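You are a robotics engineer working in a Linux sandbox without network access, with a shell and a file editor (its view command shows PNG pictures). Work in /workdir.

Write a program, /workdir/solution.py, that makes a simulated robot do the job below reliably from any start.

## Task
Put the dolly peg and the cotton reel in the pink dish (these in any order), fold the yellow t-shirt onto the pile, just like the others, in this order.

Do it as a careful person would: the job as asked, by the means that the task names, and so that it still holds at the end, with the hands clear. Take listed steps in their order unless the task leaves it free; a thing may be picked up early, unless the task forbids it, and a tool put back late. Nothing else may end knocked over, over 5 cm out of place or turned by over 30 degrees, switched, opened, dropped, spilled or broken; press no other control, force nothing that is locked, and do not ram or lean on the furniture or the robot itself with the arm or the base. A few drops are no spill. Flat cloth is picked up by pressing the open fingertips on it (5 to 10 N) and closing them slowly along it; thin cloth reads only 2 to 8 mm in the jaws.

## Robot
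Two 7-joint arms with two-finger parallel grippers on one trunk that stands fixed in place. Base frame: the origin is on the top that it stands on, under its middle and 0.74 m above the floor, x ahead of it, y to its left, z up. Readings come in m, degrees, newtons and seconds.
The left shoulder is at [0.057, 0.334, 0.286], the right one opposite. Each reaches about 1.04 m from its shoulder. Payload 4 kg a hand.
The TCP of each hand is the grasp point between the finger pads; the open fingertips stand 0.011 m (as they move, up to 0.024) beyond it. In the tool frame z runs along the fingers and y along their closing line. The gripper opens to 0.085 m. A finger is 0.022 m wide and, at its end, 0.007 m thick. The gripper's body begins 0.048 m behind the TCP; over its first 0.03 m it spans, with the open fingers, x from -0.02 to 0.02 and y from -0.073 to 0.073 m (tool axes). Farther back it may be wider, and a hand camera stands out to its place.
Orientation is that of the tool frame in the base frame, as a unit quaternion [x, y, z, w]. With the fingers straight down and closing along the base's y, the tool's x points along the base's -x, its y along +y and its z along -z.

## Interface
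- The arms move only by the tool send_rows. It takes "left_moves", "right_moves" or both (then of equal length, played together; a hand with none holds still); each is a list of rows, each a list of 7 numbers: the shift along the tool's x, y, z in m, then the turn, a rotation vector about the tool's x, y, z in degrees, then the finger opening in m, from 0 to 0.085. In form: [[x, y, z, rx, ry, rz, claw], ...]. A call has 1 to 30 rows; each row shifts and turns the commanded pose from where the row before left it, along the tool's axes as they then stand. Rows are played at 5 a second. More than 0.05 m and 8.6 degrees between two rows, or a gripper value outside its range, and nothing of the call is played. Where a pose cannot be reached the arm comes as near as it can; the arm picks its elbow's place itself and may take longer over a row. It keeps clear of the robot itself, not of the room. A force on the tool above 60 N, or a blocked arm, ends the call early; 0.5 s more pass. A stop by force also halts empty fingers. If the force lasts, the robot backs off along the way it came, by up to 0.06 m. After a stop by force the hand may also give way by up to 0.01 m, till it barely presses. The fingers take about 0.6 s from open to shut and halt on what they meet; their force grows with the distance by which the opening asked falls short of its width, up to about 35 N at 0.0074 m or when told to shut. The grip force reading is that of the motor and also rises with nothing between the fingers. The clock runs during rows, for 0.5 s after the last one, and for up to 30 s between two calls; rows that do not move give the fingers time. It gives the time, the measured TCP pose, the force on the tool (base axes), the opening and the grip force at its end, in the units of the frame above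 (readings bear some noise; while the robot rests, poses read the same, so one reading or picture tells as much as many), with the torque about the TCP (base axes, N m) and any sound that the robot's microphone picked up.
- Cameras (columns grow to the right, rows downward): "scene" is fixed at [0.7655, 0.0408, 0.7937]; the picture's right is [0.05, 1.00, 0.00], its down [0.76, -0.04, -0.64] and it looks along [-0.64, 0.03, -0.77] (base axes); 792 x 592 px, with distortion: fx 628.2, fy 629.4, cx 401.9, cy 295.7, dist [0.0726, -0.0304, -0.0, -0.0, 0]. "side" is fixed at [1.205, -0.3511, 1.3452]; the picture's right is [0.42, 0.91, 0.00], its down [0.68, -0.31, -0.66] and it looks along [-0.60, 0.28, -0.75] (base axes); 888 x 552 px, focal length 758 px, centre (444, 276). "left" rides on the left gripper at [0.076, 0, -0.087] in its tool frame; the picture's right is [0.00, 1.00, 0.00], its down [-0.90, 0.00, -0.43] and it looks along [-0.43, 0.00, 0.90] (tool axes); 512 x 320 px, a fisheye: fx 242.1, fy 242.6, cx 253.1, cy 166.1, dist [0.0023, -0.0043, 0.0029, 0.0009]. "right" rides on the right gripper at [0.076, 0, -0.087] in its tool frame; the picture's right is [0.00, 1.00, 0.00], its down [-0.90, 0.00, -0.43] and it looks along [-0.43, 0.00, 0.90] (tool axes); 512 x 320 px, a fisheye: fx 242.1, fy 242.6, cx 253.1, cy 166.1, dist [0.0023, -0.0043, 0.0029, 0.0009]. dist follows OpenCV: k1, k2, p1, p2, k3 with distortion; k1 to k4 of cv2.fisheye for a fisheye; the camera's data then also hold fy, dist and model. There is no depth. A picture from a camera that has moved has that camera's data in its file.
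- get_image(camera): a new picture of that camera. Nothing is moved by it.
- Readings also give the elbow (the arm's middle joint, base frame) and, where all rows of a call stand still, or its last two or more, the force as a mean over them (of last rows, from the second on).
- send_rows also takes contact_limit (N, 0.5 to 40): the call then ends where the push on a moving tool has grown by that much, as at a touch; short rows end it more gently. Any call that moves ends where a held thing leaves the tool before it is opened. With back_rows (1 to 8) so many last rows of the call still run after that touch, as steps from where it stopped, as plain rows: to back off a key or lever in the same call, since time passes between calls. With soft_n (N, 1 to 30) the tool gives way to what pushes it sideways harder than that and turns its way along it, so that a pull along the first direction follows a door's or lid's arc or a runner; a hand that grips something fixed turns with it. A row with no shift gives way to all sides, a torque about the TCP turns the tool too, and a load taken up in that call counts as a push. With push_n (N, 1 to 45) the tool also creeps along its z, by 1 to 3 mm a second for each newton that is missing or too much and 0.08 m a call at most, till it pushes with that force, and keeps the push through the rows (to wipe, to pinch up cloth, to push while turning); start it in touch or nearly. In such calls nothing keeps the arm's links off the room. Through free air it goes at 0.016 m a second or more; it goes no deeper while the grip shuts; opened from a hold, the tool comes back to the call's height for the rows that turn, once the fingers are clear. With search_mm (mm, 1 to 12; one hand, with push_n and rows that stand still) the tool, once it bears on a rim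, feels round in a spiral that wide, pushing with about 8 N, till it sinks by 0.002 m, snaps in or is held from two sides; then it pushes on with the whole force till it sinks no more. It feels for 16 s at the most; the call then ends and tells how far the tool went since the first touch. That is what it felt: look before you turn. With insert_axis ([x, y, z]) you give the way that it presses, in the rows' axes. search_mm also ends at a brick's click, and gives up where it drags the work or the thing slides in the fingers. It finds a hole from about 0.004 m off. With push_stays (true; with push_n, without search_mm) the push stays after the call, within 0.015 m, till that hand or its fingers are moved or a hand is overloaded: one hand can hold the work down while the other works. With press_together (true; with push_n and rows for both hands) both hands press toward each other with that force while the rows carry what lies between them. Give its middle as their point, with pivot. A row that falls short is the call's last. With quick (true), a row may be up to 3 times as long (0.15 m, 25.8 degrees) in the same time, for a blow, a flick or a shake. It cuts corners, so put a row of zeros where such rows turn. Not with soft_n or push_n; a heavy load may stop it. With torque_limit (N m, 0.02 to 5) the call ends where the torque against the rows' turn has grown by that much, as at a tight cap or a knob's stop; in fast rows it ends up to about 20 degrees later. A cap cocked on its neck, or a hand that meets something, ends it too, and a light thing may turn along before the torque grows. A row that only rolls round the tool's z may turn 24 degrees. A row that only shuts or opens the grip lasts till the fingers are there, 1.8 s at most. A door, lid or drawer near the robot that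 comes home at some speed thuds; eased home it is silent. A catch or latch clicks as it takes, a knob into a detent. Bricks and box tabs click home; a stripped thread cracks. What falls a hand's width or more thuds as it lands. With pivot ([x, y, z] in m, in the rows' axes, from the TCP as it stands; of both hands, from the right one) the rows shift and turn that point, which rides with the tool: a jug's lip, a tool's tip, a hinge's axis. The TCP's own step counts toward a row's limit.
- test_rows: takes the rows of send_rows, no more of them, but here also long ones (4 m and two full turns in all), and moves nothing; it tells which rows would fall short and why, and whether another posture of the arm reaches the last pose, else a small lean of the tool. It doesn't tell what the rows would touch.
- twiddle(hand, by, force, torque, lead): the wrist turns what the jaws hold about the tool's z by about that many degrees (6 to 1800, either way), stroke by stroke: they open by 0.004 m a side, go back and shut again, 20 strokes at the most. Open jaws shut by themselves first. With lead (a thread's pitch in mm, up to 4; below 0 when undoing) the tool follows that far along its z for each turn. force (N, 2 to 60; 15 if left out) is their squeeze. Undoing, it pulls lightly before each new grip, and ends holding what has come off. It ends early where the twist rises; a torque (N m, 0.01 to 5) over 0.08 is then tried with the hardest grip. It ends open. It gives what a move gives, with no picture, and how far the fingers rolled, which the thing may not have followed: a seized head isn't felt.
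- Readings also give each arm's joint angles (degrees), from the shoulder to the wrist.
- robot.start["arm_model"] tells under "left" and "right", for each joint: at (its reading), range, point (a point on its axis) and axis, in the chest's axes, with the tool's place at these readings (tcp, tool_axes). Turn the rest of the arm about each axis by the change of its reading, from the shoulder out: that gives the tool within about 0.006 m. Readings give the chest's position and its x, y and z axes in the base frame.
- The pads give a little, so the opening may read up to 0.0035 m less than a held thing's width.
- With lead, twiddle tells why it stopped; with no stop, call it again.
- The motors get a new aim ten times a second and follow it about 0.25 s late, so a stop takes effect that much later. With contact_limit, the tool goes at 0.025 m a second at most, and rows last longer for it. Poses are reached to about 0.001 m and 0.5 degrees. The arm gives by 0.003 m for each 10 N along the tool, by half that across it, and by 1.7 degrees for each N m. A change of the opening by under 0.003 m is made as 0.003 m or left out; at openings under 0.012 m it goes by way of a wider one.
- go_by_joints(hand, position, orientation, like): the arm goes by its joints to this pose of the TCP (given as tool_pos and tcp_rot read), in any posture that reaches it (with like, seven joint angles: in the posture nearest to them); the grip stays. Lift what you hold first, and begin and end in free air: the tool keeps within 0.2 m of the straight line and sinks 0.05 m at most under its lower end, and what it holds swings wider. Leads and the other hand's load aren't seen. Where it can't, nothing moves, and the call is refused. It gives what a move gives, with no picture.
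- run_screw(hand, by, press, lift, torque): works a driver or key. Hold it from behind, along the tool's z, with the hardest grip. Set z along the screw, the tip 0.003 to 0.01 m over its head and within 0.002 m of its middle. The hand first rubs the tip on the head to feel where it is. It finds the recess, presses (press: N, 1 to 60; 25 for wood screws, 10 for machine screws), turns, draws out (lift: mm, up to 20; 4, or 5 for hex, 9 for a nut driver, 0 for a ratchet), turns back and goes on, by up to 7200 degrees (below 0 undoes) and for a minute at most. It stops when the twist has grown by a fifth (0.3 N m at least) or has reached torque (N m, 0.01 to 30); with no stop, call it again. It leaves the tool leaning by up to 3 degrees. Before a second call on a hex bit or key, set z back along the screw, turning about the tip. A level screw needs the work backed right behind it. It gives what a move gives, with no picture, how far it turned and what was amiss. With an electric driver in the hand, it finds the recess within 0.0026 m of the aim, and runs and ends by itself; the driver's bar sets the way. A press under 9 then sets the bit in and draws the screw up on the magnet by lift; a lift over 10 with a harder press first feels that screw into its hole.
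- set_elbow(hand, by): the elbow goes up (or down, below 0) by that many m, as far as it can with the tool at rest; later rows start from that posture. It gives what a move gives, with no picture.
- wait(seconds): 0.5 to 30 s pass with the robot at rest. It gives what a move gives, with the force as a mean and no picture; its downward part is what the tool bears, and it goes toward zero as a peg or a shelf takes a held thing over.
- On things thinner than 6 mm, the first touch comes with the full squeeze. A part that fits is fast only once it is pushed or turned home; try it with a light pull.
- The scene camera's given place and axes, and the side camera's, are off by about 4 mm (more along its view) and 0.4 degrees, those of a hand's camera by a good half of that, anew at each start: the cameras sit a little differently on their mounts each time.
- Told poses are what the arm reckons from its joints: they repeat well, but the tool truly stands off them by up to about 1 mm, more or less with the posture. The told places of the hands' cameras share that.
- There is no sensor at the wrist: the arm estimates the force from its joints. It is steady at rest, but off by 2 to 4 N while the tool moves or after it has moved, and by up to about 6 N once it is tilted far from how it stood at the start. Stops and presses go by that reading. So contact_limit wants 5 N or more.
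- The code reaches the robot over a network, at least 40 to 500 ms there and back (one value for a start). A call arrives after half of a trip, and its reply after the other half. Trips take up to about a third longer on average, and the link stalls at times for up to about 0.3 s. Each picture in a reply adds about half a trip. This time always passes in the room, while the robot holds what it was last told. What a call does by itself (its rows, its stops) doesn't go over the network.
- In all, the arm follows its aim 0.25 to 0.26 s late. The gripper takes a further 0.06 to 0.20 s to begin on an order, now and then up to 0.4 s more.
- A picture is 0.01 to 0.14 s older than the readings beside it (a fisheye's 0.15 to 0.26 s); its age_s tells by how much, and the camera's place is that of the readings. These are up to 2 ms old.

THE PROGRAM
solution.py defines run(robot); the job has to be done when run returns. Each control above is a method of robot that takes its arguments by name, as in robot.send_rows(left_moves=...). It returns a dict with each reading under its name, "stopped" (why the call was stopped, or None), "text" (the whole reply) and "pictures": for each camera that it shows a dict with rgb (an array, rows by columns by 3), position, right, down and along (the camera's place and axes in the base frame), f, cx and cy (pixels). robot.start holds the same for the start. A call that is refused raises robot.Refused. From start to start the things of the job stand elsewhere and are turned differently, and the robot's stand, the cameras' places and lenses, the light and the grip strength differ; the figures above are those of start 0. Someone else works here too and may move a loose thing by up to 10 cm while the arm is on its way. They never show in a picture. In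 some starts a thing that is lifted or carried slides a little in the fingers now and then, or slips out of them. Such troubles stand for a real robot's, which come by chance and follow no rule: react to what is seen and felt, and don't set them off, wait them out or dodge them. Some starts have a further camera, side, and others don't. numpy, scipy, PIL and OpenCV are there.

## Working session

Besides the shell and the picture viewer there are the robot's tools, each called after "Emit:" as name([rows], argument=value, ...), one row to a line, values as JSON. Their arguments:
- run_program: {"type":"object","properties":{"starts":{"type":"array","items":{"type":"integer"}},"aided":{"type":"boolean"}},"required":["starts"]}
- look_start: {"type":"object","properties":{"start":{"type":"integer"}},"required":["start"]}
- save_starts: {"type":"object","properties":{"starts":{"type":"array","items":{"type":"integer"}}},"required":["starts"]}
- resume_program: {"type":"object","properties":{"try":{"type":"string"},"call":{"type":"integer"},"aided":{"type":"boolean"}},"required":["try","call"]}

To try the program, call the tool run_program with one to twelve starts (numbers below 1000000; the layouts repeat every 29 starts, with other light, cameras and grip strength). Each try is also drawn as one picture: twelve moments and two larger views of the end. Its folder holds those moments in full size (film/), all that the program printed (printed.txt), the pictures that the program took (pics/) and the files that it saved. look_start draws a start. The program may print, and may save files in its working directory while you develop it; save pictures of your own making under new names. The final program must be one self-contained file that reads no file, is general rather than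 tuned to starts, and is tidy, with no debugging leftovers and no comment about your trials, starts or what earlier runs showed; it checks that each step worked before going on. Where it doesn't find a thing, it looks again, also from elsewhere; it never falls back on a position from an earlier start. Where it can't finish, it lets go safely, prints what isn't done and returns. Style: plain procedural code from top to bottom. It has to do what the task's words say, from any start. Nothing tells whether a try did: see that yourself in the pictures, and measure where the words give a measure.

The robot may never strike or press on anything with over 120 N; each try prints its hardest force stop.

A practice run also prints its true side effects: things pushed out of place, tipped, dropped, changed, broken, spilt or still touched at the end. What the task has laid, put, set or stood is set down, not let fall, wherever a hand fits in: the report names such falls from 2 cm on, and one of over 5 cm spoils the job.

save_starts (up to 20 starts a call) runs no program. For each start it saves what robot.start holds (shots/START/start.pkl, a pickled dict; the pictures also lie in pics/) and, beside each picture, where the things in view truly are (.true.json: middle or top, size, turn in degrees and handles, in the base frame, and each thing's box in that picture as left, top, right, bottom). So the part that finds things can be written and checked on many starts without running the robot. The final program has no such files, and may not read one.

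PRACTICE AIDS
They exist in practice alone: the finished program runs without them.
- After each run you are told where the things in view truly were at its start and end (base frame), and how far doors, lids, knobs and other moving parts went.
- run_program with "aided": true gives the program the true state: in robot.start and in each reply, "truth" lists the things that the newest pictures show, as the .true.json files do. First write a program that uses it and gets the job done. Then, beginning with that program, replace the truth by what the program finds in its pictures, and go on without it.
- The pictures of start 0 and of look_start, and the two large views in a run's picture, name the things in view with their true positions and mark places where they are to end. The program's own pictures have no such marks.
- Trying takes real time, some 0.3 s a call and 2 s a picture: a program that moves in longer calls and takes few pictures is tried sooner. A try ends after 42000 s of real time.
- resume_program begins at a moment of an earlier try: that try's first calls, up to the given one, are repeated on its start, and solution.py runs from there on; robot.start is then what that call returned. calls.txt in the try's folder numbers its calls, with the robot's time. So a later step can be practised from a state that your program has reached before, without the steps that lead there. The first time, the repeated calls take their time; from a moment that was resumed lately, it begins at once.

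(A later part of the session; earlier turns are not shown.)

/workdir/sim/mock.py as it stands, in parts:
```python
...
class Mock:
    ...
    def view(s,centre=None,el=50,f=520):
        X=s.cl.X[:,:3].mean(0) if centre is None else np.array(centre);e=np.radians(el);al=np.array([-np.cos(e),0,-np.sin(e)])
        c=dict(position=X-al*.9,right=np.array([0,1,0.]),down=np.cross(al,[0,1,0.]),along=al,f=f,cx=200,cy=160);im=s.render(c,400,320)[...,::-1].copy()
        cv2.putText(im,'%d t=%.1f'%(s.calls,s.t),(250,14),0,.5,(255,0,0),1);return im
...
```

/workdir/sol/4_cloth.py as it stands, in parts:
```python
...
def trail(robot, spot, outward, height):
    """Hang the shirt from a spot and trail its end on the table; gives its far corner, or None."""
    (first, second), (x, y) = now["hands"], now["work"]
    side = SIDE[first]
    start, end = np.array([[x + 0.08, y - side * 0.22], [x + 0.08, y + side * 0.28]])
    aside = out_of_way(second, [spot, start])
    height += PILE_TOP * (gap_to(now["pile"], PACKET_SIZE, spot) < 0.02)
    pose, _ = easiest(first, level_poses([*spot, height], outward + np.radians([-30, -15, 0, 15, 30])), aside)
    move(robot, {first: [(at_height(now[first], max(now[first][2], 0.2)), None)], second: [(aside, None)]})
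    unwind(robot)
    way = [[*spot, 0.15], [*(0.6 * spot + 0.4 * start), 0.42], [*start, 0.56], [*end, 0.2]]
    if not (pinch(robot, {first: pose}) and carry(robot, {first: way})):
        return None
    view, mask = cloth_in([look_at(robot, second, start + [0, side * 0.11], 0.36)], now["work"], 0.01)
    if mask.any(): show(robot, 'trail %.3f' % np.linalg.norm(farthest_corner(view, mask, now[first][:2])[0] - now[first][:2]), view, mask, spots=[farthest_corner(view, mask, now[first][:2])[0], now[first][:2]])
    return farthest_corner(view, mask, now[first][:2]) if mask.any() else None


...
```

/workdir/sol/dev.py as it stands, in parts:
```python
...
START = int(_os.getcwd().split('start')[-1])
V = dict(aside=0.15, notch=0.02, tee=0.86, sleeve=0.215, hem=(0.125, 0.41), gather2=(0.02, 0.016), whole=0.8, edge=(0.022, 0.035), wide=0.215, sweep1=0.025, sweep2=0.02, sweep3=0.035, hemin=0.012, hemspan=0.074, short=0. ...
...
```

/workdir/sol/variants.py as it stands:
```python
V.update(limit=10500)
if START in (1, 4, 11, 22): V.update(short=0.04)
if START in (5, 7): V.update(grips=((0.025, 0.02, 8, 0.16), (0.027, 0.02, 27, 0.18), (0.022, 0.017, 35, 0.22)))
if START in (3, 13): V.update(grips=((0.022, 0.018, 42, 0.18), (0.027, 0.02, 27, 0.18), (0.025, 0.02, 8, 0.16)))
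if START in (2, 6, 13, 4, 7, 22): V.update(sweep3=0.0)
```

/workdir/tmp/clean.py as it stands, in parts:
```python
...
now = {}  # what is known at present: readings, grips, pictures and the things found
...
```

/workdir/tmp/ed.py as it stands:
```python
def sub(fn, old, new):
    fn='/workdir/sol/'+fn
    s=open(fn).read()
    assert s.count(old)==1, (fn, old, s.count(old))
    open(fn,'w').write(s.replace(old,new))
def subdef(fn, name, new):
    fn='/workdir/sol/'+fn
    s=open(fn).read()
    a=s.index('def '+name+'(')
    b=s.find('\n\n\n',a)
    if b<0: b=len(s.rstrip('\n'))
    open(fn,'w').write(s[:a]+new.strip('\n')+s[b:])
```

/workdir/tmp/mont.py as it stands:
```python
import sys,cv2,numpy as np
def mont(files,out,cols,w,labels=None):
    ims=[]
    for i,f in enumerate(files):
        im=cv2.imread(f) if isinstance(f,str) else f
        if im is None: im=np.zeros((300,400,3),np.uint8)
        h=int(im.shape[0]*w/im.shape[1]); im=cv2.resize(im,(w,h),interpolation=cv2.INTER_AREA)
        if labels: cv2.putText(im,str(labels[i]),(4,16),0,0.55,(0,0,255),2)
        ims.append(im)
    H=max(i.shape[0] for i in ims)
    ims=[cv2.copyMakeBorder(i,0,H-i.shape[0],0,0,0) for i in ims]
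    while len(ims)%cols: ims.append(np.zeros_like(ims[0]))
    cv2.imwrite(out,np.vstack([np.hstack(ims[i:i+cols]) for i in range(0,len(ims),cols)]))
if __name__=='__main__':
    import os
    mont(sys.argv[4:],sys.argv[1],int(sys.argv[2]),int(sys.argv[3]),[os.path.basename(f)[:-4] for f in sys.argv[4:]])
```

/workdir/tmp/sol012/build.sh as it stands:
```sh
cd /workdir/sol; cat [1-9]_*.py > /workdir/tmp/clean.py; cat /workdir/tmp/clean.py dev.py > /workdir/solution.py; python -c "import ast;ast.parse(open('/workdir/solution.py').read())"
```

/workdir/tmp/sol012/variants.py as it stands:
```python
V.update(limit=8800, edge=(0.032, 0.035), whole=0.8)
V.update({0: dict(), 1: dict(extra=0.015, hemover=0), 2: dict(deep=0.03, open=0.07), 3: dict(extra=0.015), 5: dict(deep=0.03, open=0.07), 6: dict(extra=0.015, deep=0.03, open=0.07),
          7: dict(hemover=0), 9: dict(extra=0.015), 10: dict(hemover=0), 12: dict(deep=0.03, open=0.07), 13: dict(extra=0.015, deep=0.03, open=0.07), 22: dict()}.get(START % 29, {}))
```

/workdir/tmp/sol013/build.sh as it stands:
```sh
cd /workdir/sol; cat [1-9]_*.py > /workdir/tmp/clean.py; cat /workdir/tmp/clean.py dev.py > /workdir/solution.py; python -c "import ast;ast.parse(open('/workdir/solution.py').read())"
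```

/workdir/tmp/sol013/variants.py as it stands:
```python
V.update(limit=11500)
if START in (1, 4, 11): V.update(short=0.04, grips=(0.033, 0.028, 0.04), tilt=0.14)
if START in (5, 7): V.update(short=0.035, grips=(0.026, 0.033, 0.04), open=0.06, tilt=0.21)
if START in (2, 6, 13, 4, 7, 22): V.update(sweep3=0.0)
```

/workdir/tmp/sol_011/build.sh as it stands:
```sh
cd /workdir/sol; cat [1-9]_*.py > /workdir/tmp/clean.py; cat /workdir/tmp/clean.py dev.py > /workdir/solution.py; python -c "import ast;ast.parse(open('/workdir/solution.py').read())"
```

```bash
cd /workdir/tmp; python -c "
from mont import mont
import cv2
mont([cv2.imread('mock/x_start0/'+f) for f in ('pic027_left.png','pic028_right.png','pic029_left.png')],'o.png',3,512)"; grep "pile \[" mock/x_start0/log.txt; grep -h "^pile \[" ../runs/013_start0/log.txt; grep -h "SHOW trail" ../runs/013_start*/log.txt | cut -c1-120 | head -50
```

```text
pile [0.265 0.539] 177.0 work [0.232 0.02 ]
pile [0.265 0.539] 177.0 work [0.232 0.02 ]
pile [0.265 0.539] 177.0 work [0.232 0.02 ]
pile [0.265 0.539] 177.0 work [0.232 0.02 ]
pile [0.265 0.539] 177.0 work [0.232 0.02 ]
pile [0.265 0.539] 177.0 work [0.232 0.02 ]
pile [0.265 0.539] 177.0 work [0.232 0.02 ]
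pile [0.265 0.539] 177.0 work [0.232 0.02 ]
pile [0.265 0.539] 177.0 work [0.232 0.02 ]
pile [0.269 0.536] -1.5000000000000002 work [0.232 0.02 ]
SHOW trail 0.342 {'centre': [0.266, 0.121, 0.022], 'own_corners': [[0.274, 0.042, 0.002], [0.28, 0.136, 0.002], [0.309, 
SHOW trail 0.380 {'centre': [0.309, 0.05, 0.019], 'own_corners': [[0.365, -0.048, 0.031], [0.272, -0.124, 0.002], [0.299
SHOW trail 0.391 {'centre': [0.326, 0.066, 0.016], 'own_corners': [[0.264, 0.056, 0.025], [0.334, 0.24, 0.053], [0.352, 
SHOW trail 0.296 {'centre': [0.283, 0.162, 0.023], 'own_corners': [[0.373, 0.183, 0.002], [0.323, 0.238, 0.032], [0.309,
SHOW trail 0.400 {'centre': [0.32, 0.057, 0.018], 'own_corners': [[0.251, -0.056, 0.021], [0.291, -0.165, 0.003], [0.324
SHOW trail 0.390 {'centre': [0.327, 0.043, 0.014], 'own_corners': [[0.409, 0.023, 0.026], [0.307, 0.242, 0.054], [0.392,
SHOW trail 0.417 {'centre': [0.294, 0.019, 0.021], 'own_corners': [[0.247, -0.059, 0.001], [0.276, 0.052, 0.005], [0.331
SHOW trail 0.372 {'centre': [0.328, 0.073, 0.016], 'own_corners': [[0.279, -0.005, 0.026], [0.397, -0.117, 0.002], [0.28
SHOW trail 0.384 {'centre': [0.33, 0.047, 0.019], 'own_corners': [[0.397, 0.111, 0.002], [0.312, 0.248, 0.047], [0.299, 
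SHOW trail 0.433 {'centre': [0.292, 0.009, 0.017], 'own_corners': [[0.292, -0.144, 0.002], [0.372, -0.01, 0.012], [0.338
SHOW trail 0.325 {'centre': [0.324, 0.124, 0.018], 'own_corners': [[0.366, 0.244, 0.023], [0.397, 0.068, 0.011], [0.307,
SHOW trail 0.363 {'centre': [0.324, 0.068, 0.018], 'own_corners': [[0.305, -0.102, 0.002], [0.312, -0.002, 0.017], [0.30
SHOW trail 0.446 {'centre': [0.326, -0.003, 0.019], 'own_corners': [[0.281, -0.201, 0.023], [0.309, -0.027, 0.002], [0.3
SHOW trail 0.345 {'centre': [0.378, 0.436, 0.02], 'own_corners': [[0.369, 0.231, 0.005], [0.314, 0.388, 0.001], [0.334, 
SHOW trail 0.374 {'centre': [0.361, 0.396, 0.014], 'own_corners': [[0.343, 0.58, 0.047], [0.402, 0.365, 0.032], [0.33, 0
SHOW trail 0.338 {'centre': [0.353, 0.442, 0.017], 'own_corners': [[0.342, 0.254, 0.002], [0.306, 0.299, 0.016], [0.342,
SHOW trail 0.413 {'centre': [0.346, 0.401, 0.018], 'own_corners': [[0.302, 0.176, 0.002], [0.364, 0.267, 0.032], [0.302,
SHOW trail 0.384 {'centre': [0.353, 0.397, 0.016], 'own_corners': [[0.343, 0.575, 0.049], [0.296, 0.386, 0.027], [0.33, 
SHOW trail 0.375 {'centre': [0.334, 0.412, 0.016], 'own_corners': [[0.44, 0.255, 0.004], [0.394, 0.36, 0.002], [0.348, 0
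SHOW trail 0.376 {'centre': [0.365, 0.404, 0.013], 'own_corners': [[0.295, 0.331, 0.028], [0.488, 0.269, 0.001], [0.368,
SHOW trail 0.383 {'centre': [0.349, 0.389, 0.015], 'own_corners': [[0.274, 0.522, 0.002], [0.37, 0.601, 0.035], [0.269, 
SHOW trail 0.368 {'centre': [0.35, 0.43, 0.017], 'own_corners': [[0.372, 0.216, 0.005], [0.345, 0.294, 0.002], [0.358, 0
SHOW trail 0.394 {'centre': [0.357, 0.368, 0.017], 'own_corners': [[0.359, 0.586, 0.039], [0.323, 0.359, 0.031], [0.447,
SHOW trail 0.331 {'centre': [0.4, 0.502, 0.023], 'own_corners': [[0.413, 0.299, 0.002], [0.347, 0.441, 0.005], [0.362, 0
SHOW trail 0.376 {'centre': [0.357, 0.441, 0.014], 'own_corners': [[0.347, 0.629, 0.045], [0.361, 0.413, 0.032], [0.297,
SHOW trail 0.392 {'centre': [0.378, 0.46, 0.014], 'own_corners': [[0.44, 0.248, 0.002], [0.333, 0.454, 0.001], [0.351, 0
SHOW trail 0.367 {'centre': [0.336, 0.426, 0.019], 'own_corners': [[0.364, 0.621, 0.05], [0.304, 0.406, 0.032], [0.296, 
SHOW trail 0.397 {'centre': [0.375, 0.451, 0.017], 'own_corners': [[0.425, 0.241, 0.002], [0.393, 0.25, 0.012], [0.344, 
SHOW trail 0.331 {'centre': [0.342, 0.493, 0.017], 'own_corners': [[0.362, 0.635, 0.042], [0.352, 0.642, 0.039], [0.316,
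SHOW trail 0.350 {'centre': [0.343, 0.471, 0.021], 'own_corners': [[0.348, 0.613, 0.051], [0.342, 0.624, 0.051], [0.324,
SHOW trail 0.345 {'centre': [0.345, 0.521, 0.018], 'own_corners': [[0.39, 0.366, 0.003], [0.293, 0.33, 0.009], [0.348, 0
SHOW trail 0.372 {'centre': [0.35, 0.439, 0.018], 'own_corners': [[0.315, 0.423, 0.03], [0.367, 0.629, 0.054], [0.379, 0
SHOW trail 0.325 {'centre': [0.291, 0.017, 0.02], 'own_corners': [[0.294, -0.059, 0.002], [0.33, 0.045, 0.001], [0.324, 
SHOW trail 0.374 {'centre': [0.327, -0.053, 0.022], 'own_corners': [[0.404, -0.134, 0.003], [0.286, -0.237, 0.002], [0.3
SHOW trail 0.346 {'centre': [0.334, -0.03, 0.018], 'own_corners': [[0.456, 0.103, 0.008], [0.328, 0.137, 0.041], [0.308,
SHOW trail 0.432 {'centre': [0.32, -0.093, 0.018], 'own_corners': [[0.278, -0.258, 0.002], [0.354, -0.162, 0.016], [0.33
SHOW trail 0.378 {'centre': [0.336, -0.043, 0.017], 'own_corners': [[0.492, -0.1, 0.002], [0.289, -0.249, 0.01], [0.32, 
SHOW trail 0.363 {'centre': [0.329, -0.037, 0.017], 'own_corners': [[0.485, 0.015, 0.002], [0.33, 0.139, 0.045], [0.355,
SHOW trail 0.330 {'centre': [0.346, 0.015, 0.015], 'own_corners': [[0.349, -0.162, 0.005], [0.26, -0.182, 0.009], [0.485
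SHOW trail 0.320 {'centre': [0.352, -0.015, 0.015], 'own_corners': [[0.39, 0.045, 0.019], [0.349, 0.141, 0.027], [0.386,
SHOW trail 0.340 {'centre': [0.346, 0.001, 0.018], 'own_corners': [[0.368, -0.14, 0.003], [0.278, -0.177, 0.002], [0.447
SHOW trail 0.367 {'centre': [0.34, -0.073, 0.022], 'own_corners': [[0.337, 0.103, 0.03], [0.321, -0.07, 0.059], [0.406, 
SHOW trail 0.342 {'centre': [0.3, -0.464, 0.019], 'own_corners': [[0.394, -0.285, 0.002], [0.337, -0.427, 0.004], [0.338
SHOW trail 0.387 {'centre': [0.332, -0.414, 0.017], 'own_corners': [[0.288, -0.368, 0.036], [0.39, -0.239, 0.002], [0.28
SHOW trail 0.410 {'centre': [0.309, -0.407, 0.02], 'own_corners': [[0.332, -0.185, 0.002], [0.25, -0.369, 0.005], [0.34,
SHOW trail 0.390 {'centre': [0.337, -0.397, 0.017], 'own_corners': [[0.289, -0.586, 0.02], [0.327, -0.536, 0.002], [0.27
SHOW trail 0.338 {'centre': [0.322, -0.48, 0.016], 'own_corners': [[0.427, -0.277, 0.003], [0.279, -0.34, 0.002], [0.296
SHOW trail 0.413 {'centre': [0.332, -0.387, 0.016], 'own_corners': [[0.341, -0.602, 0.049], [0.308, -0.366, 0.047], [0.3
SHOW trail 0.425 {'centre': [0.34, -0.389, 0.021], 'own_corners': [[0.334, -0.603, 0.076], [0.256, -0.435, 0.002], [0.34
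SHOW trail 0.378 {'centre': [0.323, -0.452, 0.018], 'own_corners': [[0.298, -0.216, 0.005], [0.386, -0.331, 0.021], [0.3
```

View /workdir/tmp/o.png

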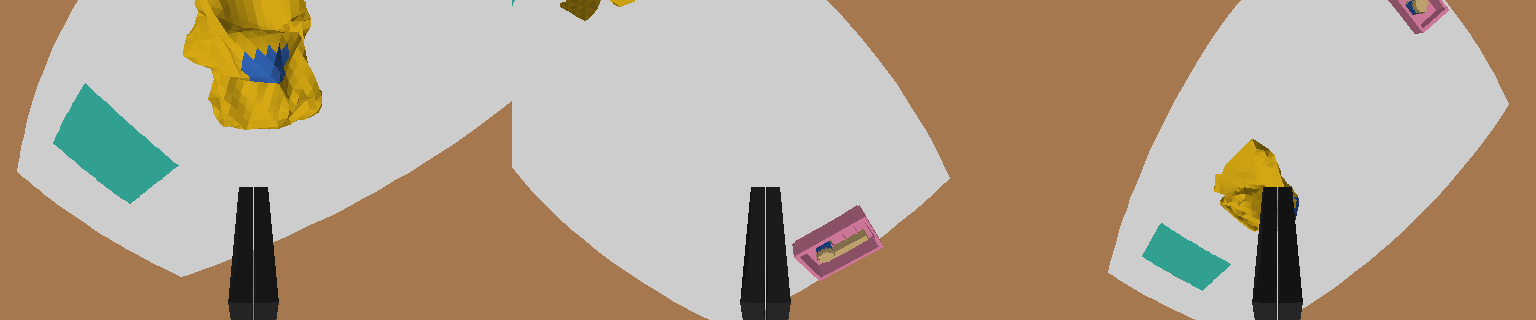

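```bash
cd /workdir/tmp; python - <<'EOF'
from ed import *
sub('4_cloth.py','''start + [0, side * 0.11], 0.36)], now["work"], 0.01)
''','''start + [0, side * 0.19], 0.4)], now["work"], 0.01)
    mask &= side * (end[1] - view["xy"][..., 1]) > 0.05
''')
EOF
cd ..; sh sol/build.sh; sed -i 's/limit=10500/limit=10500/' sol/variants.py; sh sim/two.sh go.py 0 13 | grep -v "SHOW side"; sh sim/two.sh go4.py 0 2;  sh sim/two.sh go2.py 7 10
```

```text
== 0
   put cotton reel [ 0.175 -0.152  0.026]
   put dolly peg [ 0.203 -0.193  0.013]
   put pink dish [ 0.225 -0.375  0.019]
   put pink dish [ 0.196 -0.175  0.02 ]
Not done: the t-shirt is not folded onto the pile
sim 816 real 323 calls 321
SHOW trail 0.096 
SHOW trail 0.128 
SHOW trail 0.321 
SHOW trail 0.236 
SHOW trail 0.238 
SHOW trail 0.209 
SHOW trail 0.258 
SHOW trail 0.242 
SHOW trail 0.290 
SHOW trail 0.262 
SHOW trail 0.240 
SHOW trail 0.149 
   STRAIN right 2.37 5 / 8 [ 0.344  0.155  0.093  2.263 -0.045  0.054]
SHOW trail 0.177 
SHOW trail 0.206 
SHOW trail 0.219 
SHOW trail 0.139 
   STRAIN right 1.55 5 / 8 [0.222 0.195 0.093 1.24  0.045 0.132]
SHOW trail 0.178 
SHOW trail 0.150 
SHOW trail 0.168 
SHOW trail 0.217 
SHOW trail 0.253 
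SHOW trail 0.225 
SHOW trail 0.254 
SHOW trail 0.261 
AGAIN
== 13
  !! tip below surface left [0.34  0.233 0.031]
  !! tip below surface left [0.34  0.233 0.03 ]
  !! tip below surface left [0.34  0.233 0.031]
   put pink dish [ 0.227 -0.392  0.02 ]
Not done: the t-shirt is not folded onto the pile
sim 782 real 433 calls 292
SHOW trail 0.194 
SHOW trail 0.291 
LOOK whole 0.57 up 1 edge 0.108 -0.027 [0.231 0.097 0.03  0.336] 119.99999999999999
pair 0.10 right [ 0.477  0.007  0.008  2.094 -0.     0.   ] -> [ 0.301 -0.192  0.018  1.571] left [ 0.184  0.113  0.008 -1.047 -0.07   0.121] -> [ 0.211  0.133  0.018 -1.571]
grips [0.215 0.085 0.125 0.41 ] goal (array([ 0.26 , -0.277]), 1.5707963267948966)
SHOW laid 
SHOW down 
LOOK whole 0.56 up 0 edge 0.073 -0.028 [0.238 0.1   0.1   0.308] -119.99999999999999
pair 0.15 left [ 0.428 -0.093  0.008  1.047  0.     0.   ] -> [0.301 0.058 0.018 1.571] right [ 0.204 -0.203  0.008  1.047 -0.14  -0.242] -> [ 0.211 -0.267  0.018  1.571]
grips [0.215 0.085 0.125 0.41 ] goal (array([0.26 , 0.143]), -1.5707963267948966)
SHOW laid 
SHOW down 
SHOW trail 0.199 
SHOW trail 0.162 
   STRAIN right 2.3 5 / 8 [0.269 0.067 0.093 0.819 0.095 0.102]
SHOW trail 0.198 
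SHOW trail 0.075 
SHOW trail 0.096 
SHOW trail 0.138 
SHOW trail 0.077 
SHOW trail 0.136 
SHOW trail 0.165 
SHOW trail 0.177 
SHOW trail 0.109 
SHOW trail 0.088 
SHOW trail 0.231 
SHOW trail 0.087 
AGAIN
== 0
  !! overstretch 0.128 of 0.090
  !! overstretch 0.129 of 0.090
  !! overstretch 0.128 of 0.090
  !! overstretch 0.130 of 0.090
put True False
sim 29 real 17 calls 10
SHOW folded 0.172 0.210 0.99 
pair 1.14 right [ 0.336  0.197  0.012 -0.646 -0.554  0.192] -> [ 0.211  0.474  0.062 -1.606] left [ 0.206  0.195  0.012  0.471 -0.478 -0.446] -> [ 0.215  0.604  0.062 -1.606]
SHOW lifted 0 1718 
SHOW over 
SHOW down 
SHOW end 0.182 0.204 0.90 
END [ 0.003  0.019  0.005 -0.03 ] 0.9769897460937462
== 2
    slices_having_nans = np.isnan(arr[-1, ...])
                                  ~~~^^^^^^^^^
IndexError: index -1 is out of bounds for axis 0 with size 0

sim 15 real 6 calls 5
SHOW folded 0.174 0.212 1.00 
pair 34.74 left [ 0.224 -0.563  0.012 -0.995  0.645 -0.663] -> [ 0.278 -0.088  0.062  2.112] right [ 0.356 -0.565  0.012  0.471 -0.082  0.16 ] -> [0.21  0.025 0.062 2.112]
   STRAIN left 18.5 13 / 16 [ 0.224 -0.563  0.097 -0.995  0.645 -0.663]
   STRAIN right 5.26 13 / 16 [ 0.356 -0.565  0.097  0.471 -0.082  0.16 ]
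   STRAIN left 19.36 0 / 3 [ 0.224 -0.563 -0.    -0.995  0.645 -0.663]
  File "/workdir/solution.py", line 1391, in run
  File "/workdir/sim/go4.py", line 30, in _run
  File "/workdir/solution.py", line 1264, in put_on_pile
  File "/workdir/solution.py", line 317, in take_picture
IndexError: index -1 is out of bounds for axis 0 with size 0
== 7
sides True
half True
put True
neat False
sim 98 real 27 calls 38
SHOW side 1 0.86 0.00 0.329 
SHOW side -1 0.50 0.86 0.330 
LOOK whole 0.97 up 1 edge 0.081 0.093 [0.23  0.088 0.13  0.401] -89.0
pair 0.13 left [ 0.459  0.142  0.008 -1.553  0.     0.   ] -> [ 0.273  0.145  0.018 -1.571] right [ 0.365 -0.172  0.008 -1.553  0.     0.   ] -> [ 0.183 -0.18   0.018 -1.571]
grips [0.215 0.085 0.125 0.41 ] goal (array([0.232, 0.23 ]), -1.5707963267948966)
SHOW laid 
SHOW down 
SHOW side 1 0.88 0.00 0.329 
SHOW side -1 0.49 0.84 0.329 
LOOK whole 0.93 up 0 edge 0.075 0.071 [0.23  0.087 0.132 0.401] -92.0
pair 0.06 left [ 0.449  0.117  0.008 -1.635  0.    -0.   ] -> [ 0.302  0.133  0.018 -1.635] right [ 0.34  -0.193  0.008  1.506  0.     0.   ] -> [ 0.367 -0.189  0.018  1.506]
SHOW down 
SHOW folded 0.167 0.408 0.99 
pair 0.13 right [ 0.376 -0.192  0.01  -0.036 -0.14   0.005] -> [ 0.396  0.093  0.024 -0.036] left [ 0.247 -0.19   0.01  -3.177 -0.     0.   ] -> [ 0.248  0.098  0.024 -3.177]
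SHOW down 
SHOW folded 0.204 0.212 0.95 
pair 0.28 right [ 0.409  0.128  0.012 -0.388 -0.448  0.01 ] -> [ 0.258  0.341  0.062 -1.676] left [ 0.27   0.142  0.012  0.066 -0.129 -0.169] -> [ 0.272  0.48   0.062 -1.676]
SHOW lifted 0 2038 
SHOW over 
SHOW down 
SHOW end 0.220 0.219 0.92 
END [ 0.019  0.02   0.028 -0.016] -0.34017181396482493
== 10
  !! overstretch 0.151 of 0.106
  !! overstretch 0.153 of 0.106
  !! overstretch 0.154 of 0.106
put True
neat False
sim 92 real 28 calls 34
SHOW side 1 0.89 0.00 0.330 
SHOW side -1 0.52 0.81 0.331 
LOOK whole 0.97 up 1 edge 0.086 0.094 [0.23  0.087 0.128 0.4  ] -89.0
pair 0.13 left [ 0.497  0.483  0.008  1.588 -0.     0.   ] -> [0.311 0.485 0.018 1.571] right [ 0.401  0.168  0.008  1.588 -0.     0.   ] -> [0.221 0.16  0.018 1.571]
grips [0.215 0.085 0.125 0.41 ] goal (array([0.27, 0.57]), -1.5707963267948966)
SHOW laid 
SHOW down 
SHOW side 1 0.89 0.00 0.328 
SHOW side -1 0.51 0.75 0.329 
LOOK whole 0.93 up 0 edge 0.074 0.074 [0.23  0.087 0.134 0.401] -92.0
pair 0.09 left [0.485 0.457 0.008 1.505 0.    0.   ] -> [0.313 0.473 0.018 1.505] right [0.378 0.147 0.008 1.505 0.    0.   ] -> [0.375 0.152 0.018 1.505]
SHOW down 
SHOW folded 0.171 0.410 0.99 
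pair 0.17 left [ 0.384  0.146  0.01  -0.011 -0.419  0.005] -> [ 0.395  0.224  0.024 -0.011] right [ 0.246  0.146  0.01  -0.011  0.     0.   ] -> [ 0.247  0.226  0.024 -0.011]
SHOW down 
SHOW folded 0.211 0.216 0.94 
pair 0.44 left [ 0.412  0.251  0.012 -0.489 -0.085 -0.159] -> [0.279 0.021 0.062 1.518] right [0.258 0.265 0.012 0.977 0.384 0.246] -> [ 0.271 -0.133  0.062  1.518]
SHOW lifted 0 2105 
SHOW over 
SHOW down 
SHOW end 0.301 0.200 0.85 
END [ 0.051  0.018  0.077 -0.033] -0.3664550781249878
```

```bash
cd /workdir/tmp; ls mock/x_start7/v* mock/x_start10/v*; python -c "
from mont import mont
import cv2,glob
fs=[f for d in ('7','10') for f in sorted(glob.glob('mock/x_start'+d+'/v*_top.png')) if 'folded' in f or 'end' in f]
mont([cv2.imread(f)[120:320,100:340] if 'x' else 0 for f in fs],'o.png',3,480)"
```

```text
mock/x_start10/v01_side_cam.png
mock/x_start10/v01_side_top.png
mock/x_start10/v02_side_top.png
mock/x_start10/v03_laid_cam.png
mock/x_start10/v04_down_cam.png
mock/x_start10/v05_side_cam.png
mock/x_start10/v05_side_top.png
mock/x_start10/v06_side_top.png
mock/x_start10/v07_down_cam.png
mock/x_start10/v08_folded_cam.png
mock/x_start10/v08_folded_top.png
mock/x_start10/v09_down_cam.png
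mock/x_start10/v10_folded_cam.png
mock/x_start10/v10_folded_top.png
mock/x_start10/v11_lifted_cam.png
mock/x_start10/v11_lifted_top.png
mock/x_start10/v12_over_cam.png
mock/x_start10/v13_down_cam.png
mock/x_start10/v14_end_cam.png
mock/x_start10/v14_end_top.png
mock/x_start7/v01_side_cam.png
mock/x_start7/v01_side_top.png
mock/x_start7/v02_side_top.png
mock/x_start7/v03_laid_cam.png
mock/x_start7/v04_down_cam.png
mock/x_start7/v05_side_cam.png
mock/x_start7/v05_side_top.png
mock/x_start7/v06_side_top.png
mock/x_start7/v07_down_cam.png
mock/x_start7/v08_folded_cam.png
mock/x_start7/v08_folded_top.png
mock/x_start7/v09_down_cam.png
mock/x_start7/v10_folded_cam.png
mock/x_start7/v10_folded_top.png
mock/x_start7/v11_lifted_cam.png
mock/x_start7/v11_lifted_top.png
mock/x_start7/v12_over_cam.png
mock/x_start7/v13_down_cam.png
mock/x_start7/v14_end_cam.png
mock/x_start7/v14_end_top.png
```

View /workdir/tmp/o.png

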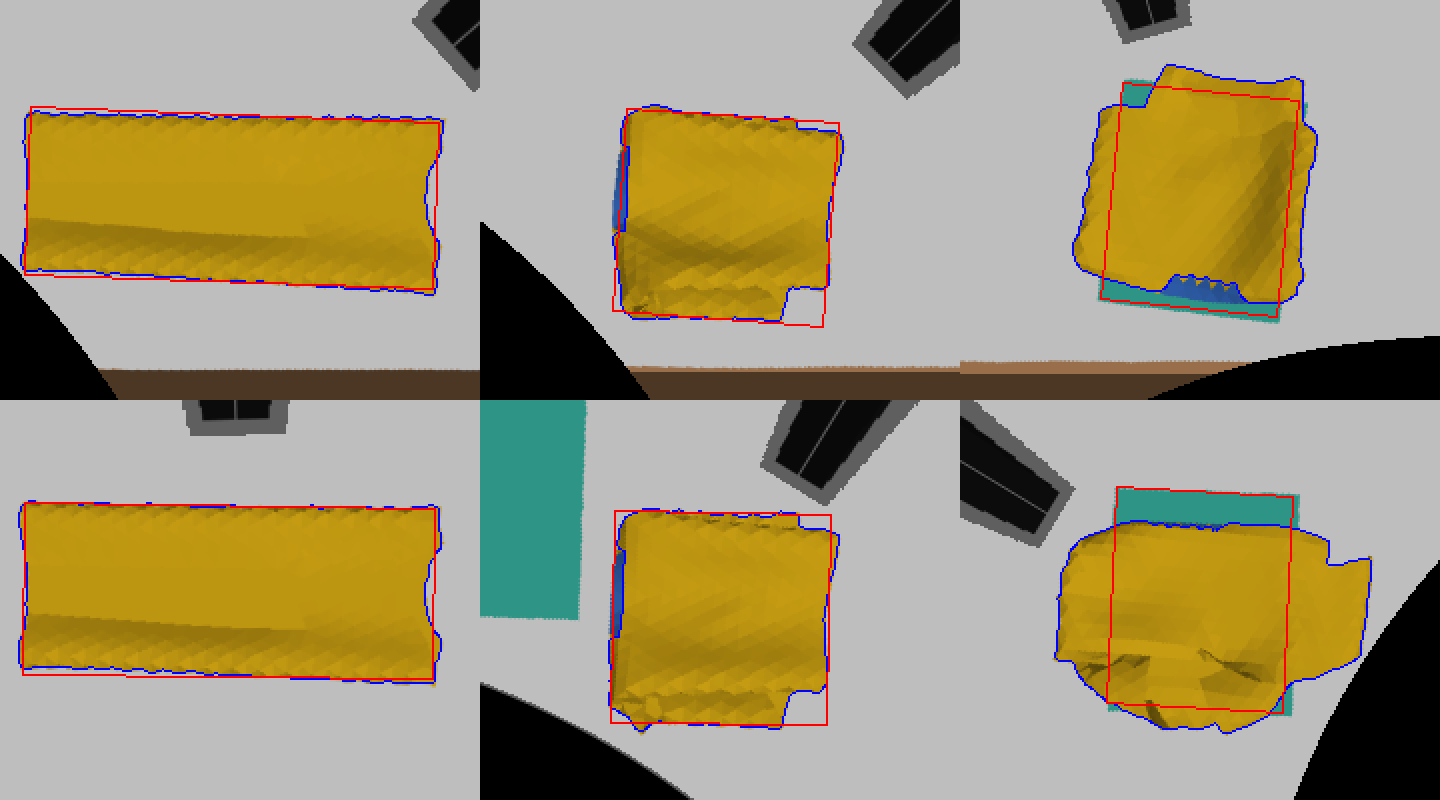

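```bash
cd /workdir; cat >> sol/variants.py <<'EOF'
if START in (0, 2, 5, 11, 13, 22): V.update(hemin=0.017, hemspan=0.069)
EOF
sh sol/build.sh; cp -r sol tmp/sol014
```

```text
(no output)
```

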